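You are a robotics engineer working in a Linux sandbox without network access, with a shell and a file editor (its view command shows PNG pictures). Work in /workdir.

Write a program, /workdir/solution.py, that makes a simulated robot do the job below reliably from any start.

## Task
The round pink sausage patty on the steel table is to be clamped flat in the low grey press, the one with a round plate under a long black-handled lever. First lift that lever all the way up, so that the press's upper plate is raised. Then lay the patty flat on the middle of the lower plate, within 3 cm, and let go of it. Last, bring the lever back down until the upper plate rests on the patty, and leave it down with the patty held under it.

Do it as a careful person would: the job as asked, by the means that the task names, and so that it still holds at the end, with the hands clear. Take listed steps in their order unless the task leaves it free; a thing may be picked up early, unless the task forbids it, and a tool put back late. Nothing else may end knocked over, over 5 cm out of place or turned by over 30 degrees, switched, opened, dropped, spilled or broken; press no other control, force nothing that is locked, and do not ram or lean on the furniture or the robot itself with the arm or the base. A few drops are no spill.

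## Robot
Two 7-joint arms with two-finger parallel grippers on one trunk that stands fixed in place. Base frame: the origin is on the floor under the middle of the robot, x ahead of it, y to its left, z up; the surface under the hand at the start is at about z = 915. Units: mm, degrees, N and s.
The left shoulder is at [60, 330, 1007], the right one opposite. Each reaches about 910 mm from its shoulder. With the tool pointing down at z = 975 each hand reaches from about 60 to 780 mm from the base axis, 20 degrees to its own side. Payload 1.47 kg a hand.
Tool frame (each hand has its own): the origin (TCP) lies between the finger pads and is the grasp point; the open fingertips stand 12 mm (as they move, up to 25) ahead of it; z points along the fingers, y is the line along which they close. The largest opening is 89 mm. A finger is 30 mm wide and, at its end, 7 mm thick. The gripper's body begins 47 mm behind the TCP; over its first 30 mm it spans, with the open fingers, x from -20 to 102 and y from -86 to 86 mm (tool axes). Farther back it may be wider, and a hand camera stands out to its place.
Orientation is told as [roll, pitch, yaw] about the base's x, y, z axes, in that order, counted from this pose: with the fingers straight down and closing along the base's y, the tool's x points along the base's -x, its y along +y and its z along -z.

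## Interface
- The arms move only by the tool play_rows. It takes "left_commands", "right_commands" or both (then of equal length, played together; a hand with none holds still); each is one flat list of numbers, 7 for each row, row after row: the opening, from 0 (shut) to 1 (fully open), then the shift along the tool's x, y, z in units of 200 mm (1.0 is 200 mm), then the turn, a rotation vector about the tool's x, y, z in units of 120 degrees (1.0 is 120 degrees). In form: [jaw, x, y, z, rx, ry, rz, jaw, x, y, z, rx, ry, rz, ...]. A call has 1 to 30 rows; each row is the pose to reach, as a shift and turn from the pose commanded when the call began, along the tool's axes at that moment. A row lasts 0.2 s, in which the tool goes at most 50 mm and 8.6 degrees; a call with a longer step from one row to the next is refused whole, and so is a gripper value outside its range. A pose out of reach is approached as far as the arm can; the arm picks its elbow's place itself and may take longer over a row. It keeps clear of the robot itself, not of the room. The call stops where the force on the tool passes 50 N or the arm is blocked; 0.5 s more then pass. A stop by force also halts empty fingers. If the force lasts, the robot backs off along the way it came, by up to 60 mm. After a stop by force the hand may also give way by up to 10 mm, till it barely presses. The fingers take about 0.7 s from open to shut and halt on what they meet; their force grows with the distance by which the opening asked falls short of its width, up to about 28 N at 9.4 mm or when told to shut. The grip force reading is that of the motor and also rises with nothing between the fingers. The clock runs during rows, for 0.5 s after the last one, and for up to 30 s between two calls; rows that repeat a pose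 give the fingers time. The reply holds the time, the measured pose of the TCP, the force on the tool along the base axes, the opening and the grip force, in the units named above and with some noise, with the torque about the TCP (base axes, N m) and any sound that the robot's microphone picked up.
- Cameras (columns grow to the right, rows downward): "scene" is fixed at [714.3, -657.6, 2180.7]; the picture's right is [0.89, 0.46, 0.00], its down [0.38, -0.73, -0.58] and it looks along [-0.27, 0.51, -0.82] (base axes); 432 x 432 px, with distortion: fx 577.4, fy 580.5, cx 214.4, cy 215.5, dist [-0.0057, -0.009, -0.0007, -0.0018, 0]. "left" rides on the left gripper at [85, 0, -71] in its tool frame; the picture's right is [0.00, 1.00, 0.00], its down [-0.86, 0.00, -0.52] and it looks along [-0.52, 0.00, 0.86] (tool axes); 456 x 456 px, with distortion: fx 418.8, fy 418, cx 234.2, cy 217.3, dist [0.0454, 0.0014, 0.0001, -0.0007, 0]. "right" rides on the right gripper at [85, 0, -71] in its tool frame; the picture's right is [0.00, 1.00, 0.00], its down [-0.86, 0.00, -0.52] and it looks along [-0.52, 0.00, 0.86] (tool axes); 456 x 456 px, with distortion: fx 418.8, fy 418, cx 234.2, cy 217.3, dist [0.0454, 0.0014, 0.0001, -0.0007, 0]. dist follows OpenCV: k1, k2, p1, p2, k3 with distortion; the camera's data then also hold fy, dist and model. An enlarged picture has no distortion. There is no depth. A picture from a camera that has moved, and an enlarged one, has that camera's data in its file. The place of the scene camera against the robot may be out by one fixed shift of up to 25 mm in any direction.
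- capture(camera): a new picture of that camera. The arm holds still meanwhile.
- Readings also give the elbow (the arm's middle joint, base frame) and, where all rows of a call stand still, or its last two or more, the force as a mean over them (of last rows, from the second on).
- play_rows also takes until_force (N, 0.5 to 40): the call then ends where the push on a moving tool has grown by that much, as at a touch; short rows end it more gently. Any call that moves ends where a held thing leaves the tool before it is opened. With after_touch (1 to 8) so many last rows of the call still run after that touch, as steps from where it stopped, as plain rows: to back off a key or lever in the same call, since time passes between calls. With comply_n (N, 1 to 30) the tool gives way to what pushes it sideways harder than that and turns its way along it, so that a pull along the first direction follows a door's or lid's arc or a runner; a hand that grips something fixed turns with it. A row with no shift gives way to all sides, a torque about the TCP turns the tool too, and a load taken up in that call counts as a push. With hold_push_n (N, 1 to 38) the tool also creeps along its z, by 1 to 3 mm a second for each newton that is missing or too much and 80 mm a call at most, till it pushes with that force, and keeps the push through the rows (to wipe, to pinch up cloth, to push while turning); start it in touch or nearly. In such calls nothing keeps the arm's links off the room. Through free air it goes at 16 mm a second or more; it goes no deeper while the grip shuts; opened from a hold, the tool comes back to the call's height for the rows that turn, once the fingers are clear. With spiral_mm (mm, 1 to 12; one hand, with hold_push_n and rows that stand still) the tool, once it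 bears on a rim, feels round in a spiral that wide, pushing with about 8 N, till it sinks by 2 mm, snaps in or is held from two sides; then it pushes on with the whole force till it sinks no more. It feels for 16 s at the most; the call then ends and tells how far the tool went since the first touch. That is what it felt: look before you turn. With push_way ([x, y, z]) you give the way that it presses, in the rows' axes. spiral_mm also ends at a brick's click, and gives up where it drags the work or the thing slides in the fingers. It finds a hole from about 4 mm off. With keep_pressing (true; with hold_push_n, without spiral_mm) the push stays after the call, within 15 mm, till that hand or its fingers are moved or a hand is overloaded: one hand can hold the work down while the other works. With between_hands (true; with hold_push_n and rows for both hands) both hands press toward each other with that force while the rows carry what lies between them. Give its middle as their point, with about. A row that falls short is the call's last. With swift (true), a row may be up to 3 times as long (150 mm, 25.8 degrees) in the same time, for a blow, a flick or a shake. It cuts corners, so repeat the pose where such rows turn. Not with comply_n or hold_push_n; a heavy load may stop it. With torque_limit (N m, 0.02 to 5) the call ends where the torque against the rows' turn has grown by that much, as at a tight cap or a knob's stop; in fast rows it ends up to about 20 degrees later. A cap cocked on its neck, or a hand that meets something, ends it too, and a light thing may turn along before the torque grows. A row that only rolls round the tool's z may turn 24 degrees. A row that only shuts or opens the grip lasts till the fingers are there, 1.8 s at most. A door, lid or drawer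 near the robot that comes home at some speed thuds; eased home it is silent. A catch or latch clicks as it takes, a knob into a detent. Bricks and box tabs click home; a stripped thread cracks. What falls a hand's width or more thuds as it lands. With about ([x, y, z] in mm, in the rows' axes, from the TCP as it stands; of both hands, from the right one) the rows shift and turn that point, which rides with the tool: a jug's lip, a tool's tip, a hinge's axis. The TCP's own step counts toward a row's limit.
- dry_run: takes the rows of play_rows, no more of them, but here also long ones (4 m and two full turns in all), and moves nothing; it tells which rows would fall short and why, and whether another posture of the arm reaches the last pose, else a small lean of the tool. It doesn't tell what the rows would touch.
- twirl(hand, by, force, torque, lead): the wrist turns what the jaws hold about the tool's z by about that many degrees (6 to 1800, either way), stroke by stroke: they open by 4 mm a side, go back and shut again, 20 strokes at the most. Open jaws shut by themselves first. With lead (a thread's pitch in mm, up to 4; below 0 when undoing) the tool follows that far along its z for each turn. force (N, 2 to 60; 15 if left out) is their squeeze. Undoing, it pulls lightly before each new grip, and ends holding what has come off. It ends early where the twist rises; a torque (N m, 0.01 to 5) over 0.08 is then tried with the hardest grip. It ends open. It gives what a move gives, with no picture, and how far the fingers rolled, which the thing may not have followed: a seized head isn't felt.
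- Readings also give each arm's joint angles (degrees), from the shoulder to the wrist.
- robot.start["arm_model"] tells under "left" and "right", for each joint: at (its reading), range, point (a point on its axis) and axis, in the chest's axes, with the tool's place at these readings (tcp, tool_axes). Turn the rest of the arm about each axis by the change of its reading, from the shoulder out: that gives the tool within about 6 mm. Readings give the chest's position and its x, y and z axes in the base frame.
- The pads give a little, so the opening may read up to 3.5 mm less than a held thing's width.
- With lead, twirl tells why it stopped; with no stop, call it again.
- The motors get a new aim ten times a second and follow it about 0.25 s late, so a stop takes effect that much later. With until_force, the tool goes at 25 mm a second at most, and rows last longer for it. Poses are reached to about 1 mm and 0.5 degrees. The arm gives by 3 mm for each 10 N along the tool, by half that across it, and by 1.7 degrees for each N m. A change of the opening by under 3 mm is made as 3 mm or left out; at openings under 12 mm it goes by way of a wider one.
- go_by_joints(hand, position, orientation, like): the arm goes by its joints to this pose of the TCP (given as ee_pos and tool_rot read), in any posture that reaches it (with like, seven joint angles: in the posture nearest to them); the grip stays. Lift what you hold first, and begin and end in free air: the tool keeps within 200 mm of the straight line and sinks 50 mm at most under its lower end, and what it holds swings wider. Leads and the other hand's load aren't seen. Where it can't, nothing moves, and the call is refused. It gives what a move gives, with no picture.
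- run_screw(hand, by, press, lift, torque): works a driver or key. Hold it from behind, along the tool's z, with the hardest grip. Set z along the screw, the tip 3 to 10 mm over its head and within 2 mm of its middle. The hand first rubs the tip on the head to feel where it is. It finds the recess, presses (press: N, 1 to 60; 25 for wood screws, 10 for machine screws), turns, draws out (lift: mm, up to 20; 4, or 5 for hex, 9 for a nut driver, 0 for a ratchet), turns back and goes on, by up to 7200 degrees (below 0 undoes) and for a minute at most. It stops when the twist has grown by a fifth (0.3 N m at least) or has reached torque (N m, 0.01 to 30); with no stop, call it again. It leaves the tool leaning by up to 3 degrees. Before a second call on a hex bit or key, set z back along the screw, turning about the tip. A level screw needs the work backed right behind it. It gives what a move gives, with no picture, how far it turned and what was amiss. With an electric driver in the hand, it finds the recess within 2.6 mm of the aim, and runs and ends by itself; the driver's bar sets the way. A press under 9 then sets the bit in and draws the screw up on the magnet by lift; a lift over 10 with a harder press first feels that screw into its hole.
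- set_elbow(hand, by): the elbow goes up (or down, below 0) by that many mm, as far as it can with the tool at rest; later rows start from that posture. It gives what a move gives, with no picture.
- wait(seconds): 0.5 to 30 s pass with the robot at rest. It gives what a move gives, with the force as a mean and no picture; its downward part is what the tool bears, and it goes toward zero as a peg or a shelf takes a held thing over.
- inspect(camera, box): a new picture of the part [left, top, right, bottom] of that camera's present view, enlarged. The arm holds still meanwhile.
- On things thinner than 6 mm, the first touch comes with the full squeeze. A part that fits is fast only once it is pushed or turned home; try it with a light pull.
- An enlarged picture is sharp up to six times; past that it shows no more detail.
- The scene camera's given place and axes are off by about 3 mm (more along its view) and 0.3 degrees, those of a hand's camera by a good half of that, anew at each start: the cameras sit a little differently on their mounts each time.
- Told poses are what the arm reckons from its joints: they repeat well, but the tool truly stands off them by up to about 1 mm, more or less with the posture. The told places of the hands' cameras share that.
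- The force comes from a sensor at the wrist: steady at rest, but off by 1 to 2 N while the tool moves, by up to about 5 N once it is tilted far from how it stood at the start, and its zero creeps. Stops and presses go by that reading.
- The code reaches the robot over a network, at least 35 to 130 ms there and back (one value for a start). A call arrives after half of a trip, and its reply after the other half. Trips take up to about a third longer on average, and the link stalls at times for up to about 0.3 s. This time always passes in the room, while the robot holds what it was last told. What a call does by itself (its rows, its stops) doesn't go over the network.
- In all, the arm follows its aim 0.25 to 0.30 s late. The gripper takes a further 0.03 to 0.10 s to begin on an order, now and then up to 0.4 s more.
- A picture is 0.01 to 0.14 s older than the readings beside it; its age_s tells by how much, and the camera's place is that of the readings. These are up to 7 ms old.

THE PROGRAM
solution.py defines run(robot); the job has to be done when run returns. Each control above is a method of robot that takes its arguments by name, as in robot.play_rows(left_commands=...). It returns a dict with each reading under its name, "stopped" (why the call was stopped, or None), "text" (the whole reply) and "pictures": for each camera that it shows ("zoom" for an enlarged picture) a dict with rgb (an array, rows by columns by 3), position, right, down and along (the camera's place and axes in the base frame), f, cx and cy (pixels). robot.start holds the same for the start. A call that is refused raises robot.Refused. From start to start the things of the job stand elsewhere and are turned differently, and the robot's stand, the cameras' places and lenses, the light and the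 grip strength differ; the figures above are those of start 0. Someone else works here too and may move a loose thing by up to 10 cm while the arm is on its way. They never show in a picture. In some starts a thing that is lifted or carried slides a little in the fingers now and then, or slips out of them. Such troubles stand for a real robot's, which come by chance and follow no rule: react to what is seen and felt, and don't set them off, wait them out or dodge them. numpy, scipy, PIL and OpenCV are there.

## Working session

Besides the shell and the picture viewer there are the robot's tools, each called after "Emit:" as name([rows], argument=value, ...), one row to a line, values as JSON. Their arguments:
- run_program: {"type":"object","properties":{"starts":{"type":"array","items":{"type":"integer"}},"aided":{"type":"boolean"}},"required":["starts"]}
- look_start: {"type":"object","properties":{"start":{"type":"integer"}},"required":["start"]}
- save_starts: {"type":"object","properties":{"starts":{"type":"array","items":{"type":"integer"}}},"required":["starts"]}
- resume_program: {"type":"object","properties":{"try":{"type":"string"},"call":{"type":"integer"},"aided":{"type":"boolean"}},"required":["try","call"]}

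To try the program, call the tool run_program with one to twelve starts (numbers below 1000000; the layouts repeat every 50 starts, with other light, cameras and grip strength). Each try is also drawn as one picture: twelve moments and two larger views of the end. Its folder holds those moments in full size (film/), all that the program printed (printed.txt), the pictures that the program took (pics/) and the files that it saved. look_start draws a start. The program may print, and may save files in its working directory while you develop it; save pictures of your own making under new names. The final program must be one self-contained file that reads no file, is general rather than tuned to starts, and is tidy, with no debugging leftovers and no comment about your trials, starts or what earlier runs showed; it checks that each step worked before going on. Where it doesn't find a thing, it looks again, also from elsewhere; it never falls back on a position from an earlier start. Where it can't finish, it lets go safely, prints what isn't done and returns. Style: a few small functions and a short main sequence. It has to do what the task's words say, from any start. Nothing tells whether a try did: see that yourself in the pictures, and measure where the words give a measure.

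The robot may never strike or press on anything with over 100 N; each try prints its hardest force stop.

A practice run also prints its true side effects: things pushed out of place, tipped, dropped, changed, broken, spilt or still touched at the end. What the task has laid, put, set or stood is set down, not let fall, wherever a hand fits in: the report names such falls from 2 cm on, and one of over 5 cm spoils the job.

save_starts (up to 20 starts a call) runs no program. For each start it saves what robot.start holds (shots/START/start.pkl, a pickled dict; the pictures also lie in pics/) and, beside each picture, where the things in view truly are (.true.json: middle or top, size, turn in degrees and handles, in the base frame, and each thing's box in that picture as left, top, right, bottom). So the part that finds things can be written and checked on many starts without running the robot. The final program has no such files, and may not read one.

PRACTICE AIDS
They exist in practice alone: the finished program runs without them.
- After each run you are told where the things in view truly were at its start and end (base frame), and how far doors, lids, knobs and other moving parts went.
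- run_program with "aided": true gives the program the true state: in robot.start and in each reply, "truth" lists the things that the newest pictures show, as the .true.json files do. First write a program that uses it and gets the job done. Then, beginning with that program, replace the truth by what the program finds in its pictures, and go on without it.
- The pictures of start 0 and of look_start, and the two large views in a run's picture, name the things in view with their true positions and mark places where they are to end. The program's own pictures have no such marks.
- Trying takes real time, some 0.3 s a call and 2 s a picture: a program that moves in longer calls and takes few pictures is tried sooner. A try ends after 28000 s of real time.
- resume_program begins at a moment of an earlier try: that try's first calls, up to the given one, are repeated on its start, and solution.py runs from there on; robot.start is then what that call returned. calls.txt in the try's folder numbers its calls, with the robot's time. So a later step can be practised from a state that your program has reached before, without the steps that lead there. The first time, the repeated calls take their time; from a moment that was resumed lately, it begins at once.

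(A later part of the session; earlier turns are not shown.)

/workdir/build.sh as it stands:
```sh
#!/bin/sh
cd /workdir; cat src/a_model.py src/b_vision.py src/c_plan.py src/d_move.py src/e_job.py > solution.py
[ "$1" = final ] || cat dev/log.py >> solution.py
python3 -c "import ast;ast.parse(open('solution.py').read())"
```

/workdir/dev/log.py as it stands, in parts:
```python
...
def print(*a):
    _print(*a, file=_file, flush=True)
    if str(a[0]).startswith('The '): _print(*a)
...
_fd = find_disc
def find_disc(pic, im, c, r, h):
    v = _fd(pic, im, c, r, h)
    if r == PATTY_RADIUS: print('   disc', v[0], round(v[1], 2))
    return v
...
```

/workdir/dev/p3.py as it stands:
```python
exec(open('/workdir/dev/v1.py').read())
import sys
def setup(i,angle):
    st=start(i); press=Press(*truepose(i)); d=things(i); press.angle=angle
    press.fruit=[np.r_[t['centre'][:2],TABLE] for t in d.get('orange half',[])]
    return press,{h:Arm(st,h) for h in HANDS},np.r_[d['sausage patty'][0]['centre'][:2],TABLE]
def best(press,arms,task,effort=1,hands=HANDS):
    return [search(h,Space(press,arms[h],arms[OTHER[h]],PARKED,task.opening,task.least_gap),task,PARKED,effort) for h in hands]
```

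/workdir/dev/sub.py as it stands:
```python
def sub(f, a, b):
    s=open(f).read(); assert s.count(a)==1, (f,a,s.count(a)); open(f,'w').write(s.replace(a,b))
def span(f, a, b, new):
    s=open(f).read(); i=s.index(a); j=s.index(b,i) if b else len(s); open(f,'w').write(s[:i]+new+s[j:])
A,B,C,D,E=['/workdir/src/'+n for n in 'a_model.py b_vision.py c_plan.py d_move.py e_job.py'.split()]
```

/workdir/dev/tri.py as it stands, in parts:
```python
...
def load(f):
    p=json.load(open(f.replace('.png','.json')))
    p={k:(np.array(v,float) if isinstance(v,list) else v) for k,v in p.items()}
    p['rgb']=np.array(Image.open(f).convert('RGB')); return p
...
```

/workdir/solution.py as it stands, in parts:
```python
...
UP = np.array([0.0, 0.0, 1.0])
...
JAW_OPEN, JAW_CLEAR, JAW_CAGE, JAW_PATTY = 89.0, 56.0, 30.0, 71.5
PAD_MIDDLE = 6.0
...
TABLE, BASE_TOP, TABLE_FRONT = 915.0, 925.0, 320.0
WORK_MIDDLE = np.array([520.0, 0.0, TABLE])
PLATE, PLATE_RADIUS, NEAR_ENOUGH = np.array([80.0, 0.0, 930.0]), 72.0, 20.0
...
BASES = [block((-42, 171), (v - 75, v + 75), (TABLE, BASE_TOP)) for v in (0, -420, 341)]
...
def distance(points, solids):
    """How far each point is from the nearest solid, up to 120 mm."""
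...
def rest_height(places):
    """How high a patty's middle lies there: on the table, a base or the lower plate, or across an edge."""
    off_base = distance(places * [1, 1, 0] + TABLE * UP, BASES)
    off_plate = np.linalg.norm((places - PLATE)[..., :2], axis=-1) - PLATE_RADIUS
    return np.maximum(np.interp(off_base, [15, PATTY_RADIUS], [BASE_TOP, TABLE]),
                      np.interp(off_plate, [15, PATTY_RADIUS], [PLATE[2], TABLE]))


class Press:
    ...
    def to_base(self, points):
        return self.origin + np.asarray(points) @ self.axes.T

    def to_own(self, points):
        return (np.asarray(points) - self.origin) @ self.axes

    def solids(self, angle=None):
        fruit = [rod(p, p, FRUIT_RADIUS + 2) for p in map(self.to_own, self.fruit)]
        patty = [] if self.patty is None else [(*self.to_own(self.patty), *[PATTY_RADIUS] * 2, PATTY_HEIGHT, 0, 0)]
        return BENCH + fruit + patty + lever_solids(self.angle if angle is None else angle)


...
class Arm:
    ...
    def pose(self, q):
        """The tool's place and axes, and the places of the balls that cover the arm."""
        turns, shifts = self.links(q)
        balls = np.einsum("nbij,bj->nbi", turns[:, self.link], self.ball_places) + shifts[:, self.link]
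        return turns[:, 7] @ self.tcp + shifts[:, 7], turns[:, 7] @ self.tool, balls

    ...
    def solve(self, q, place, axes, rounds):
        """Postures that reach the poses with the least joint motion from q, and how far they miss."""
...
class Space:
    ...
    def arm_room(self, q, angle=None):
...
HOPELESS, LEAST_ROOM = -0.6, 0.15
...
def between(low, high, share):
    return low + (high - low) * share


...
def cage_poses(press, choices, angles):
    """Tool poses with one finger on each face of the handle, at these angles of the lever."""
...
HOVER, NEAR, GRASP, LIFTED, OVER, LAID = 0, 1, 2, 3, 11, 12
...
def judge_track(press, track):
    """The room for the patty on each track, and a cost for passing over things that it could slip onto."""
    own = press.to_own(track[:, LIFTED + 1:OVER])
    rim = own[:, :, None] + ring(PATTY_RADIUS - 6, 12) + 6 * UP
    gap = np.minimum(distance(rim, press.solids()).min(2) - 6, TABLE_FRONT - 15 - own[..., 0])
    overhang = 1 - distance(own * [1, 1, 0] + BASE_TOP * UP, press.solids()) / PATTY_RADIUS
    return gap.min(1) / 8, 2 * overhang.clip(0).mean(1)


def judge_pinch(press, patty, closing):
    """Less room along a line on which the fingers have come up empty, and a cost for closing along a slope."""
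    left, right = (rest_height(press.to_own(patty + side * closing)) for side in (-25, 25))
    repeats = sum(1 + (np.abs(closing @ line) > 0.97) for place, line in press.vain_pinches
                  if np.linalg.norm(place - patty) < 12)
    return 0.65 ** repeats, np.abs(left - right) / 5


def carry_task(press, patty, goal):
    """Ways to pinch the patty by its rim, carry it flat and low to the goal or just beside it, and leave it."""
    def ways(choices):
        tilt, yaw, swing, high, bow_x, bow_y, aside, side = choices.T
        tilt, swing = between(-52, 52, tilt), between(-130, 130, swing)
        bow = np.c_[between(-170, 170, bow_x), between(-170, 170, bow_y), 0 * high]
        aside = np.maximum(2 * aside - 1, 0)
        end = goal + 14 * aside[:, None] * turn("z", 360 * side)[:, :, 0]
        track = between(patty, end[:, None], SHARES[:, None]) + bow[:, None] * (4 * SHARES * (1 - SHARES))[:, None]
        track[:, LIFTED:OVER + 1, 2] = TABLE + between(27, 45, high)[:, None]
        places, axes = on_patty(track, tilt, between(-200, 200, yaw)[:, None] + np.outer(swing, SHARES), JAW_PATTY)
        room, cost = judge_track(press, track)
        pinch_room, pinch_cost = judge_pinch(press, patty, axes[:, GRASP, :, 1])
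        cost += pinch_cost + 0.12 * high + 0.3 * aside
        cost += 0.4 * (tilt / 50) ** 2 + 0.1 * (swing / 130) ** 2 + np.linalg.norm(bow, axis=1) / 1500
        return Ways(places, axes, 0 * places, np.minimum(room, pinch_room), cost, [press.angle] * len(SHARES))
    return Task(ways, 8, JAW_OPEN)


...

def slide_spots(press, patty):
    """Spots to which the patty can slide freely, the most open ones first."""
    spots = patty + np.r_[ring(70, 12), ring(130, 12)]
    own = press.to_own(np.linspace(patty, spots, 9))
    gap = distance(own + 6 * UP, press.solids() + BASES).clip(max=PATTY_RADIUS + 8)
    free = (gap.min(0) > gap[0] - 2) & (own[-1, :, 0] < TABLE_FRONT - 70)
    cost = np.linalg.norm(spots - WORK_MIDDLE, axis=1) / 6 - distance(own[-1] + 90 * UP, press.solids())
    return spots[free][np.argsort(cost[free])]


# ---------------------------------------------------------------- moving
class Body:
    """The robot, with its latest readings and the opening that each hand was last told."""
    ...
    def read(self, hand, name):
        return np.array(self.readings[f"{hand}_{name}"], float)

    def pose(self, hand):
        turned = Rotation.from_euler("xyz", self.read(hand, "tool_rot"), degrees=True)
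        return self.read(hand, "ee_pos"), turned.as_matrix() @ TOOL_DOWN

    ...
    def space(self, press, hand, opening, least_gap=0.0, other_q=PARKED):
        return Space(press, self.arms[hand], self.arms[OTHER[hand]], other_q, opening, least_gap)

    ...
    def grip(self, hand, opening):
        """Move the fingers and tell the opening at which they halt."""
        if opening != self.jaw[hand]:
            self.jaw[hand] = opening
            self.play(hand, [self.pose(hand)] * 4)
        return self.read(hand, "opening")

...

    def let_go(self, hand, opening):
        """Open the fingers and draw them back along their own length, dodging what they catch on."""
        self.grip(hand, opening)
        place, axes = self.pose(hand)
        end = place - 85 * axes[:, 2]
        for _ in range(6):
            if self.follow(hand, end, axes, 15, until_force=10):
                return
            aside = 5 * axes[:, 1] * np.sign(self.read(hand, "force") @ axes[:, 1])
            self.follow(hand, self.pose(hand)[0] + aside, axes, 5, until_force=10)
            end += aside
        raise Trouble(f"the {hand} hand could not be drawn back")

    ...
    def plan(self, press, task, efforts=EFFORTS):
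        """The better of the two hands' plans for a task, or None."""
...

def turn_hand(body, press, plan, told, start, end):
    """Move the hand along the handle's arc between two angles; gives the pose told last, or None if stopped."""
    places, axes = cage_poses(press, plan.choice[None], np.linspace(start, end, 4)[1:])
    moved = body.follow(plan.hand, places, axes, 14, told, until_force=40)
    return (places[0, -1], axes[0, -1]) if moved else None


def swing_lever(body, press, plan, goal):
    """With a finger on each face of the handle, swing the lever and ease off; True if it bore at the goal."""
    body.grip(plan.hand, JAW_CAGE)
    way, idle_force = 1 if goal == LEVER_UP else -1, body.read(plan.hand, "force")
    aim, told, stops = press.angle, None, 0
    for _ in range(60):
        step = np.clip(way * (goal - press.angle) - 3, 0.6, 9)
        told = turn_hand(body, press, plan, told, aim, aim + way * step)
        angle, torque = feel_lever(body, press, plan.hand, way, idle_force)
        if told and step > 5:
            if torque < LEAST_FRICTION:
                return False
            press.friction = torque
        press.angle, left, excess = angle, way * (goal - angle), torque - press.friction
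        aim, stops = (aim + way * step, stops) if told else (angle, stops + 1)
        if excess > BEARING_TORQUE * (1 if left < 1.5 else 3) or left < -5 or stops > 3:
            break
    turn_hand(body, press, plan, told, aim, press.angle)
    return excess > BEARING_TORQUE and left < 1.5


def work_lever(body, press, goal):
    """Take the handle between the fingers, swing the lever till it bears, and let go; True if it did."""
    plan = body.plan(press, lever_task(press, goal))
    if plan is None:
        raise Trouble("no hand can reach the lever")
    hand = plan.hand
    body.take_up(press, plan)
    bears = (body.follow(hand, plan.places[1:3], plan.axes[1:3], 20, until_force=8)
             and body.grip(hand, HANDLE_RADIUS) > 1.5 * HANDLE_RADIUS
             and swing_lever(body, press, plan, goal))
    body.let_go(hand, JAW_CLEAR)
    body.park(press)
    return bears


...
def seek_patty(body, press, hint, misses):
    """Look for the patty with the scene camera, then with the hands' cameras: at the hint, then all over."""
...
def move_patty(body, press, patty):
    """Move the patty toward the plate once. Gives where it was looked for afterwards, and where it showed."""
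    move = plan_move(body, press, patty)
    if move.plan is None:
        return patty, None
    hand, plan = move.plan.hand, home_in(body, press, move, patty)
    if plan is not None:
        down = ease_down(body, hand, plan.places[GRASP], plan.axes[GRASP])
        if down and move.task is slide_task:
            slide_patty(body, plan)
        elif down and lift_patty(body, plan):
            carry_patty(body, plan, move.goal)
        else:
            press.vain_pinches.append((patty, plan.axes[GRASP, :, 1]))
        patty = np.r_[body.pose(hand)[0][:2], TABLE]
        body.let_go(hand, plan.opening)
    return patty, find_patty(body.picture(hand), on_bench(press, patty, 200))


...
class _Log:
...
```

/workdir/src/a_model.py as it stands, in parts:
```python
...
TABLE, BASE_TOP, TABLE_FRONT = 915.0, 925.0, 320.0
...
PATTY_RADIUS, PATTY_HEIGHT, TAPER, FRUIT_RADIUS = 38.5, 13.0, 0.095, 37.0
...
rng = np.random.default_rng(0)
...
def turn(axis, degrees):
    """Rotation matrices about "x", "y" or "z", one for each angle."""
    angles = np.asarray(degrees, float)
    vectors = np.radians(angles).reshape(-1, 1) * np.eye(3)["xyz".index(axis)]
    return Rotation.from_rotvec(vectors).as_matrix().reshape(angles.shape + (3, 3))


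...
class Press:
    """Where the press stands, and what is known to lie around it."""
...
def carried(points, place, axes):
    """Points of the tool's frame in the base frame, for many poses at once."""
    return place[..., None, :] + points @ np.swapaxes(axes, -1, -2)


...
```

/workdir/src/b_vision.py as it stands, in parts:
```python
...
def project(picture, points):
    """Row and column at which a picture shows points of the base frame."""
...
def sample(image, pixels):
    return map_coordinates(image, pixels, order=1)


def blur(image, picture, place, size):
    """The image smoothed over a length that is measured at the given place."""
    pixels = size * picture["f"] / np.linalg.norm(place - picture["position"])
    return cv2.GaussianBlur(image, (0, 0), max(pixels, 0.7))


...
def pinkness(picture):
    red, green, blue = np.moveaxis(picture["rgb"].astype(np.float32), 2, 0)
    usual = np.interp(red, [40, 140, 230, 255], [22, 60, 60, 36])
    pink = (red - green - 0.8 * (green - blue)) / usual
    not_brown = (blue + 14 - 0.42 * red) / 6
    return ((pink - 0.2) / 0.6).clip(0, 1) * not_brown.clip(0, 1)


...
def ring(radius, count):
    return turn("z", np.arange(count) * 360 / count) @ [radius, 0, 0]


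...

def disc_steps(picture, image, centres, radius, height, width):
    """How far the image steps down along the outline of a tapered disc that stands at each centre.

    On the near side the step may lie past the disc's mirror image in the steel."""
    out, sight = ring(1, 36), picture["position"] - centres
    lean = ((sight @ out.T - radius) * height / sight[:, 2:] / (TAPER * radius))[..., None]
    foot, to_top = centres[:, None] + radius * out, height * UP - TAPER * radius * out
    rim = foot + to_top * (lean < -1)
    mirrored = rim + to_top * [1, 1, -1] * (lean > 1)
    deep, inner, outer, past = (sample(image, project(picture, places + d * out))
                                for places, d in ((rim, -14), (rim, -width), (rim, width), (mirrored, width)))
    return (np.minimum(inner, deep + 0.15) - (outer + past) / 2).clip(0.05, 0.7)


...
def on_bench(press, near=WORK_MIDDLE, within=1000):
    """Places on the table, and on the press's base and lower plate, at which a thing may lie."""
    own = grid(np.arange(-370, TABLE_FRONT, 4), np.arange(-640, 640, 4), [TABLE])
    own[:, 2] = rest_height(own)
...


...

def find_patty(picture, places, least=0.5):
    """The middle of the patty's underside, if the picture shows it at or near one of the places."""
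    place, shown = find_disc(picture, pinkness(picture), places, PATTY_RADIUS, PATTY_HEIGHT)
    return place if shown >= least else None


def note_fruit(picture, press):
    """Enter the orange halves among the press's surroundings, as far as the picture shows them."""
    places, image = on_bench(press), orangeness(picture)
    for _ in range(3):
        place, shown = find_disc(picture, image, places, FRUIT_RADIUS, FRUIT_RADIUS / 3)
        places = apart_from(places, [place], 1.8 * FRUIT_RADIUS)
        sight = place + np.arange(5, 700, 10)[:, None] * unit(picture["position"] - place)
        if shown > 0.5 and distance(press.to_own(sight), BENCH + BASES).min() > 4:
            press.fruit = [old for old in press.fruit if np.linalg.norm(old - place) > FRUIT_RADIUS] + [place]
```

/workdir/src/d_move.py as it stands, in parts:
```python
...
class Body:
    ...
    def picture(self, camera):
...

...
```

```bash
cd /workdir/dev && cat v1.py | head -40 && python3 - <<'E'
from sub import *
span(B,'def disc_steps','def find_disc','''def disc_steps(picture, image, centres, radius, height, width, axes=np.eye(3)[None]):
    """How far the image steps down along the outline of a tapered disc that stands at each centre.

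    On the near side the step may lie past the disc's mirror image in the steel."""
    out, up = carried(ring(1, 36), np.zeros(3), axes), axes[:, None, :, 2]
    sight = picture["position"] - centres[:, None]
    facing = (((sight * out).sum(2) - radius) * height / (sight * up).sum(2) / (TAPER * radius))[..., None]
    foot, to_top = centres[:, None] + radius * out, height * up - TAPER * radius * out
    rim = foot + to_top * (facing < -1)
    mirrored = rim + to_top * [1, 1, -1] * (facing > 1)
    deep, inner, outer, past = (sample(image, project(picture, places + d * out))
                                for places, d in ((rim, -14), (rim, -width), (rim, width), (mirrored, width)))
    return (np.minimum(inner, deep + 0.15) - (outer + past) / 2).clip(0.05, 0.7)


''')
span(B,'def find_patty','def note_fruit','''def find_leaning(picture, image, near):
    """The best place for a patty that leans on something, and the share of its outline that shows."""
    best = np.r_[near[:2], 0, 0]
    for width in (9, 9, 7, 5, 4, 3, 3):
        tries = best + rng.normal(0, 1.5 * width, (800, 4)) * rng.random((800, 1))
        axes = turn("x", tries[:, 2].clip(-50, 50)) @ turn("y", tries[:, 3].clip(-50, 50))
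        centres = np.c_[tries[:, :2], TABLE + PATTY_RADIUS * np.hypot(*axes[:, :2, 2].T)]
        smooth = blur(image, picture, near, width / 2)
        steps = disc_steps(picture, smooth, centres, PATTY_RADIUS, PATTY_HEIGHT, width, axes)
        pick = steps.sum(1).argmax()
        best = tries[pick]
    return centres[pick], (steps[pick] > 0.3).mean()


def find_patty(picture, places, least=0.5):
    """The middle of the patty's underside, if the picture shows it at or near one of the places."""
    image = pinkness(picture)
    place, shown = find_disc(picture, image, places, PATTY_RADIUS, PATTY_HEIGHT)
    if 0.3 < shown < 0.8:
        raised, whole = find_leaning(picture, image, place)
        if whole > 0.9:
            return raised
    return place if shown >= least else None


''')
E
cd .. && ./build.sh final && cd dev && cat > l1.py <<'E'
from p3 import *
import glob,time
press=Press(587.2,213.4,4)
for f in sorted(glob.glob('/workdir/runs/020_start123/pics/*.png'))[5:34]:
    pic=load(f); im=pinkness(pic)
    p,s=find_disc(pic,im,on_bench(press),PATTY_RADIUS,PATTY_HEIGHT)
    t=time.time(); r=[find_leaning(pic,im,p) for _ in range(3)]
    print(f[-14:],p.round(),round(s,2),*[(a.round(),round(b,2)) for a,b in r],round((time.time()-t)/3,2))
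E
python3 l1.py
```

```text
from tr import *
import time
for f in 'a_model b_vision c_plan'.split(): exec(open(f'/workdir/src/{f}.py').read())
np.set_printoptions(suppress=True,precision=1,linewidth=170)
def truepose(i):
    o,A=tframe(i); return np.array([o[0],o[1],np.degrees(np.arctan2(A[1,0],A[0,0]))])
/021_scene.png [ 519. -175.  915.] 0.56 (array([ 523., -178.,  926.]), np.float64(0.58)) (array([ 522., -177.,  923.]), np.float64(0.58)) (array([ 523., -176.,  923.]), np.float64(0.58)) 0.06
/080_scene.png [ 519. -175.  915.] 0.56 (array([ 523., -177.,  922.]), np.float64(0.56)) (array([ 523., -177.,  925.]), np.float64(0.58)) (array([ 523., -177.,  924.]), np.float64(0.58)) 0.05
/081_scene.png [ 519. -174.  915.] 0.56 (array([ 522., -177.,  923.]), np.float64(0.58)) (array([ 523., -177.,  924.]), np.float64(0.58)) (array([ 522., -177.,  922.]), np.float64(0.58)) 0.05
s/091_left.png [ 509. -192.  915.] 0.83 (array([ 503., -190.,  926.]), np.float64(0.81)) (array([ 503., -190.,  926.]), np.float64(0.81)) (array([ 503., -190.,  925.]), np.float64(0.83)) 0.1
s/093_left.png [ 507. -191.  915.] 0.89 (array([ 502., -191.,  917.]), np.float64(0.89)) (array([ 502., -191.,  917.]), np.float64(0.89)) (array([ 502., -191.,  917.]), np.float64(0.89)) 0.13
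s/102_left.png [516.  34. 915.] 0.75 (array([512.,  35., 923.]), np.float64(0.86)) (array([512.,  35., 923.]), np.float64(0.86)) (array([512.,  35., 923.]), np.float64(0.86)) 0.1
s/107_left.png [516.  34. 915.] 0.75 (array([512.,  36., 923.]), np.float64(0.86)) (array([512.,  35., 923.]), np.float64(0.83)) (array([512.,  36., 923.]), np.float64(0.83)) 0.1
s/109_left.png [517.  34. 915.] 0.69 (array([514.,  36., 919.]), np.float64(0.72)) (array([515.,  35., 918.]), np.float64(0.72)) (array([513.,  36., 921.]), np.float64(0.75)) 0.13
s/118_left.png [480. 256. 915.] 0.58 (array([465., 261., 928.]), np.float64(1.0)) (array([467., 261., 925.]), np.float64(0.89)) (array([464., 262., 929.]), np.float64(1.0)) 0.1
s/127_left.png [449. 260. 915.] 0.69 (array([458., 263., 928.]), np.float64(1.0)) (array([459., 264., 931.]), np.float64(1.0)) (array([457., 264., 928.]), np.float64(1.0)) 0.1
s/128_left.png [449. 260. 915.] 0.72 (array([458., 262., 928.]), np.float64(1.0)) (array([459., 264., 929.]), np.float64(1.0)) (array([459., 264., 929.]), np.float64(1.0)) 0.1
s/137_left.png [460. 261. 915.] 0.5 (array([460., 265., 932.]), np.float64(1.0)) (array([460., 266., 936.]), np.float64(1.0)) (array([458., 265., 933.]), np.float64(1.0)) 0.11
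s/138_left.png [459. 261. 915.] 0.5 (array([458., 266., 935.]), np.float64(1.0)) (array([462., 268., 938.]), np.float64(1.0)) (array([461., 266., 935.]), np.float64(1.0)) 0.11
/144_scene.png [466. 300. 915.] 0.56 (array([474., 279., 929.]), np.float64(0.58)) (array([475., 279., 929.]), np.float64(0.58)) (array([474., 279., 929.]), np.float64(0.58)) 0.05
s/150_left.png [460. 260. 915.] 0.53 (array([460., 264., 933.]), np.float64(1.0)) (array([458., 268., 937.]), np.float64(1.0)) (array([458., 266., 934.]), np.float64(1.0)) 0.1
s/151_left.png [459. 260. 915.] 0.53 (array([459., 269., 939.]), np.float64(1.0)) (array([459., 267., 935.]), np.float64(1.0)) (array([459., 268., 937.]), np.float64(1.0)) 0.1
s/156_left.png [459. 261. 915.] 0.5 (array([460., 264., 932.]), np.float64(1.0)) (array([462., 266., 937.]), np.float64(1.0)) (array([458., 266., 934.]), np.float64(1.0)) 0.11
s/157_left.png [459. 261. 915.] 0.5 (array([460., 266., 936.]), np.float64(1.0)) (array([460., 265., 934.]), np.float64(1.0)) (array([462., 268., 938.]), np.float64(1.0)) 0.11
s/164_left.png [458. 261. 915.] 0.5 (array([458., 265., 934.]), np.float64(1.0)) (array([458., 266., 934.]), np.float64(1.0)) (array([459., 265., 933.]), np.float64(1.0)) 0.11
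s/166_left.png [450. 221. 915.] 0.5 (array([457., 266., 933.]), np.float64(1.0)) (array([459., 263., 932.]), np.float64(1.0)) (array([459., 264., 933.]), np.float64(1.0)) 0.12
s/168_left.png [458. 261. 915.] 0.5 (array([462., 267., 937.]), np.float64(1.0)) (array([462., 267., 938.]), np.float64(1.0)) (array([462., 264., 932.]), np.float64(1.0)) 0.11
s/169_left.png [458. 262. 915.] 0.5 (array([460., 265., 933.]), np.float64(1.0)) (array([462., 267., 937.]), np.float64(1.0)) (array([460., 269., 938.]), np.float64(1.0)) 0.11
s/172_left.png [450. 221. 915.] 0.5 (array([459., 264., 932.]), np.float64(1.0)) (array([459., 264., 933.]), np.float64(1.0)) (array([458., 263., 932.]), np.float64(1.0)) 0.12
s/174_left.png [458. 262. 915.] 0.5 (array([461., 268., 937.]), np.float64(1.0)) (array([460., 266., 934.]), np.float64(1.0)) (array([458., 264., 931.]), np.float64(1.0)) 0.11
s/178_left.png [458. 261. 915.] 0.5 (array([458., 265., 933.]), np.float64(1.0)) (array([458., 265., 933.]), np.float64(1.0)) (array([458., 266., 934.]), np.float64(1.0)) 0.11
s/181_left.png [450. 221. 915.] 0.5 (array([458., 265., 932.]), np.float64(1.0)) (array([458., 265., 933.]), np.float64(1.0)) (array([458., 266., 933.]), np.float64(1.0)) 0.12
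s/183_left.png [458. 261. 915.] 0.5 (array([459., 263., 931.]), np.float64(1.0)) (array([460., 264., 931.]), np.float64(1.0)) (array([459., 265., 934.]), np.float64(1.0)) 0.11
s/189_left.png [459. 261. 915.] 0.5 (array([458., 264., 932.]), np.float64(1.0)) (array([459., 266., 937.]), np.float64(1.0)) (array([458., 265., 935.]), np.float64(1.0)) 0.11
s/192_left.png [452. 219. 915.] 0.53 (array([459., 264., 933.]), np.float64(1.0)) (array([458., 263., 932.]), np.float64(1.0)) (array([460., 264., 933.]), np.float64(1.0)) 0.11
```

```bash
cd /workdir/dev && python3 - <<'E'
from sub import *
sub(C,'''    overhang = 1 - distance(own * [1, 1, 0] + BASE_TOP * UP, press.solids()) / PATTY_RADIUS
    return gap.min(1) / 8, 2 * overhang.clip(0).mean(1)
''','''    overhang = 1 - distance(own * [1, 1, 0] + BASE_TOP * UP, press.solids()) / (PATTY_RADIUS + 5)
    return gap.min(1) / 8, 4 * overhang.clip(0).mean(1)
''')
sub(C,'''def judge_pinch(press, patty, closing):
    """Less room along a line on which the fingers have come up empty, and a cost for closing along a slope."""
    left, right = (rest_height(press.to_own(patty + side * closing)) for side in (-25, 25))
''','''def judge_pinch(press, patty, raised, closing):
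    """Less room along a line on which the fingers have come up empty, and a cost for closing along a slope."""
    sides = press.to_own([patty - 25 * closing, patty + 25 * closing])
    left, right = rest_height(sides) - raised * distance(sides, press.solids()) / PATTY_RADIUS
''')
sub(C,'''    """Ways to pinch the patty by its rim, carry it flat and low to the goal or just beside it, and leave it."""
''','''    """Ways to pinch the patty by its rim, carry it flat and low to the goal or just beside it, and leave it."""
    raised = max(patty[2] - rest_height(press.to_own(patty)), 0)

''')
sub(C,'TABLE + between(27, 45, high)[:, None]','TABLE + raised + between(27, 45, high)[:, None]')
sub(C,'judge_pinch(press, patty, axes[:, GRASP, :, 1])','judge_pinch(press, patty, raised, axes[:, GRASP, :, 1])')
span(C,'def slide_spots',None,'''def slide_spots(press, patty):
    """Spots on the table to which the patty can slide freely, the most open ones first."""
    spots = np.r_[patty[:2], TABLE] + np.r_[ring(70, 12), ring(130, 12)]
    own = press.to_own(np.linspace(patty, spots, 9)) * [1, 1, 0] + BASE_TOP * UP
    gaps = np.minimum([distance(own, press.solids()), distance(own, BASES)], PATTY_RADIUS + 8)
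    free = (gaps > gaps[:, :1] - 2).all((0, 1)) & (gaps[:, -1] > PATTY_RADIUS).all(0)
    free &= own[-1, :, 0] < TABLE_FRONT - 70
    cost = np.linalg.norm(spots - WORK_MIDDLE, axis=1) / 6 - distance(own[-1] + 80 * UP, press.solids())
    return spots[free][np.argsort(cost[free])]
''')
sub(D,'''    def let_go(self, hand, opening):
        """Open the fingers and draw them back along their own length, dodging what they catch on."""
        self.grip(hand, opening)
        place, axes = self.pose(hand)
        end = place - 85 * axes[:, 2]
''','''    def way_back(self, press, hand):
        """The farthest pose, up to a finger's length behind the hand, to which its arm has room."""
        place, axes = self.pose(hand)
        places = place - np.outer(np.arange(0, 90, 5), axes[:, 2])
        q = self.arms[hand].solve(np.tile(self.read(hand, "joint angles"), (len(places), 1)), places, axes[None], 8)[0]
        room = np.minimum.accumulate(self.space(press, hand, self.jaw[hand]).arm_room(q))
        return places[room > min(room[0] - 0.05, LEAST_ROOM)][-1], axes

    def let_go(self, press, hand, opening):
        """Open the fingers and draw them back along their own length, dodging what they catch on."""
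        self.grip(hand, opening)
        end, axes = self.way_back(press, hand)
''')
sub(E,'body.let_go(hand, JAW_CLEAR)','body.let_go(press, hand, JAW_CLEAR)')
sub(E,'body.let_go(hand, plan.opening)','body.let_go(press, hand, plan.opening)')
sub(E,'''def turn_hand(body, press, plan, told, start, end):
    """Move the hand along the handle's arc between two angles; gives the pose told last, or None if stopped."""
    places, axes = cage_poses(press, plan.choice[None], np.linspace(start, end, 4)[1:])
''','''def drift(body, press, hand):
    """How far the pads have been pushed sideways off the handle, beyond what does no harm."""
    place, axes = body.pose(hand)
    off = press.to_own(place + PAD_MIDDLE * axes[:, 2])[1]
    return off - np.clip(off, -5, 5)


def turn_hand(body, press, plan, told, start, end, aside=0.0):
    """Move the hand along the handle's arc between two angles; gives the pose told last, or None if stopped."""
    places, axes = cage_poses(press, plan.choice[None], np.linspace(start, end, 4)[1:])
    places += aside * press.axes[:, 1]
''')
sub(E,'''    aim, told, stops = press.angle, None, 0
''','''    aim, told, aside, stops = press.angle, None, 0.0, 0
''')
sub(E,'''        told = turn_hand(body, press, plan, told, aim, aim + way * step)
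''','''        aside = np.clip(aside - drift(body, press, plan.hand), -20, 20)
        told = turn_hand(body, press, plan, told, aim, aim + way * step, aside)
''')
E
cat e6.py; cat > e7.py <<'E'

def run(robot):
    robot=_Log(robot)
    body=Body(robot)
    press=Press(587.9,214.9,4.2); press.angle=100.5; press.friction=6000.
    press.fruit=[np.array([659,31,915.]),np.array([688,-53,915.])]
    body.scene_shift=np.array([-17,-10,0.])
    plate, patty, misses = press.to_base(PLATE), find_patty(body.picture("left"), on_bench(press)), []
    hint=patty
    for _ in range(5):
        if patty is None:
            patty = seek_patty(body, press, hint, misses)
        if np.linalg.norm(patty - plate) < NEAR_ENOUGH:
            return
        hint, patty = move_patty(body, press, patty)
E
grep fit_press ../runs/020_start123/log.txt; sed -n 88,93p ../runs/020_start123/calls.txt; cd .. && ./build.sh && cat dev/e7.py >> solution.py
```

```text
def run(robot):
    r = _Log(robot); body = Body(r); body.jaw['left'] = 56
    press = Press(597.1, -130.6, 178.5); press.angle = 100
    press.fruit = [np.array([519.7, 60.7, 915]), np.array([497.7, 148.1, 915])]
    patty = np.array([685., 220, 915])
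    plan = body.plan(press, slide_task(press, patty)); hand = plan.hand
    print(_show(plan), plan.places[GRASP], plan.places[LAID])
    body.take_up(press, plan, JAW_CAGE)
    find_patty(body.picture(hand), on_bench(press, patty, 200))
    body.follow(hand, plan.places[NEAR], plan.axes[NEAR], 15, until_force=8)
    find_patty(body.picture(hand), on_bench(press, patty, 200))
    body.follow(hand, between(plan.places[NEAR], plan.places[GRASP], 0.5), plan.axes[GRASP], 5, until_force=4)
    ease_down(body, hand, plan.places[GRASP] - 2 * UP, plan.axes[GRASP])
    f0 = body.read(hand, 'force')
    for _ in range(6):
        place, axes = body.pose(hand)
        body.follow(hand, place - UP, axes, 2)
        if body.read(hand, 'force')[2] > f0[2] + 3: break
    place, axes = body.pose(hand)
    for k in range(4):
        place, axes = body.pose(hand)
        body.follow(hand, place + (plan.places[LAID] - plan.places[GRASP]) / 4, axes, 5, until_force=10)
    body.let_go(hand, JAW_CAGE)
    find_patty(body.picture(hand), on_bench(press, patty, 200))
>> fit_press Press [603.  230.1   3.2] fruit []  [1.0s]
>> fit_press Press [587.8 216.    3.4] fruit []  [0.2s]
>> fit_press Press [605.1 223.9   4.8] fruit []  [0.2s]
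88 211.2 s play_rows
89 212.7 s play_rows
90 216.8 s play_rows
91 216.9 s capture
92 223.8 s go_by_joints
93 225.3 s go_by_joints
```

Emit:
resume_program(try="020_start123", call=90)

```text
start 123: the program ran to its end; ended at 402 s after 72 calls; force stops 0; side effects: none; picture: runs/021_start123/film.png
truly, at the start (base frame, mm): tortilla press lever middle [750.0, 225.0, 978.0], turned to 95.0 degrees (shut 0.0, open 102.0); sausage patty middle [507.0, -190.0, 921.0], turned 40.0 degrees; tortilla press plate top [667.0, 219.0, 930.0], turned 94.0 degrees; citrus press lever middle [584.0, -207.0, 1294.0], turned to -0.0 degrees (shut 0.0, open 110.0); blender plug middle [298.0, -506.0, 990.0], turned 94.0 degrees; blender jug middle [496.0, -548.0, 1168.0], turned 94.0 degrees; blender lid middle [497.0, -573.0, 1277.0], turned 94.0 degrees; blender cord middle [354.0, -532.0, 928.0]; blender middle [497.0, -573.0, 990.0], turned 94.0 degrees; blender speed dial middle [590.0, -567.0, 1000.0], turned to 0.0 degrees (shut 0.0, open 120.0); dough ball middle [360.0, -1.0, 939.0], turned 94.0 degrees; dough ball middle [350.0, 159.0, 939.0], turned 94.0 degrees
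truly, at the end (base frame, mm): tortilla press lever middle [750.0, 225.0, 979.0], turned to 94.7 degrees (shut 0.0, open 102.0); sausage patty middle [678.0, 269.0, 936.0], turned 44.0 degrees; tortilla press plate top [667.0, 219.0, 930.0], turned 94.0 degrees; rolling pin drawer middle [655.0, 349.0, 799.0], slid to 0.0 (shut 0.0, open 338.0); orange half middle [659.0, 31.0, 933.0], turned 94.0 degrees; can opener head middle [610.0, 556.0, 1147.0], slid to 0.0 (shut 0.0, open 85.0); orange half middle [688.0, -53.0, 933.0], turned 94.0 degrees; dough ball middle [350.0, 159.0, 939.0], turned 94.0 degrees; dough ball middle [355.0, 79.0, 939.0], turned 94.0 degrees; small cookie sheet middle [355.0, 79.0, 927.0], turned 94.0 degrees; can opener crank middle [611.0, 610.0, 1274.0], turned to 0.0 degrees (shut 0.0, open 360.0); dough ball middle [360.0, -1.0, 939.0], turned 94.0 degrees
truly, parts that move: tortilla press lever turns from 0 (shut) to 102 (open) degrees: 95 at the start, 94.6 to 95.1 on the way, 94.7 at the end; citrus press lever turns from 0 (shut) to 110 (open) degrees: -0 at the start, -0 to -0 on the way, -0 at the end; blender speed dial turns from 0 (shut) to 120 (open) degrees: 0 at the start, 0 to 0 on the way, 0 at the end; can opener head slides from 0 (shut) to 85 (open) mm: 0 at the start, 0 to 0 on the way, 0 at the end; can opener crank turns from 0 (shut) to 360 (open) degrees: 0 at the start, 0 to 0 on the way, 0 at the end; rolling pin drawer slides from 0 (shut) to 338 (open) mm: 0 at the start, 0 to 0 on the way, 0 at the end; scoop drawer slides from 0 (shut) to 338 (open) mm: 0 at the start, 0 to 0 on the way, 0 at the end
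```

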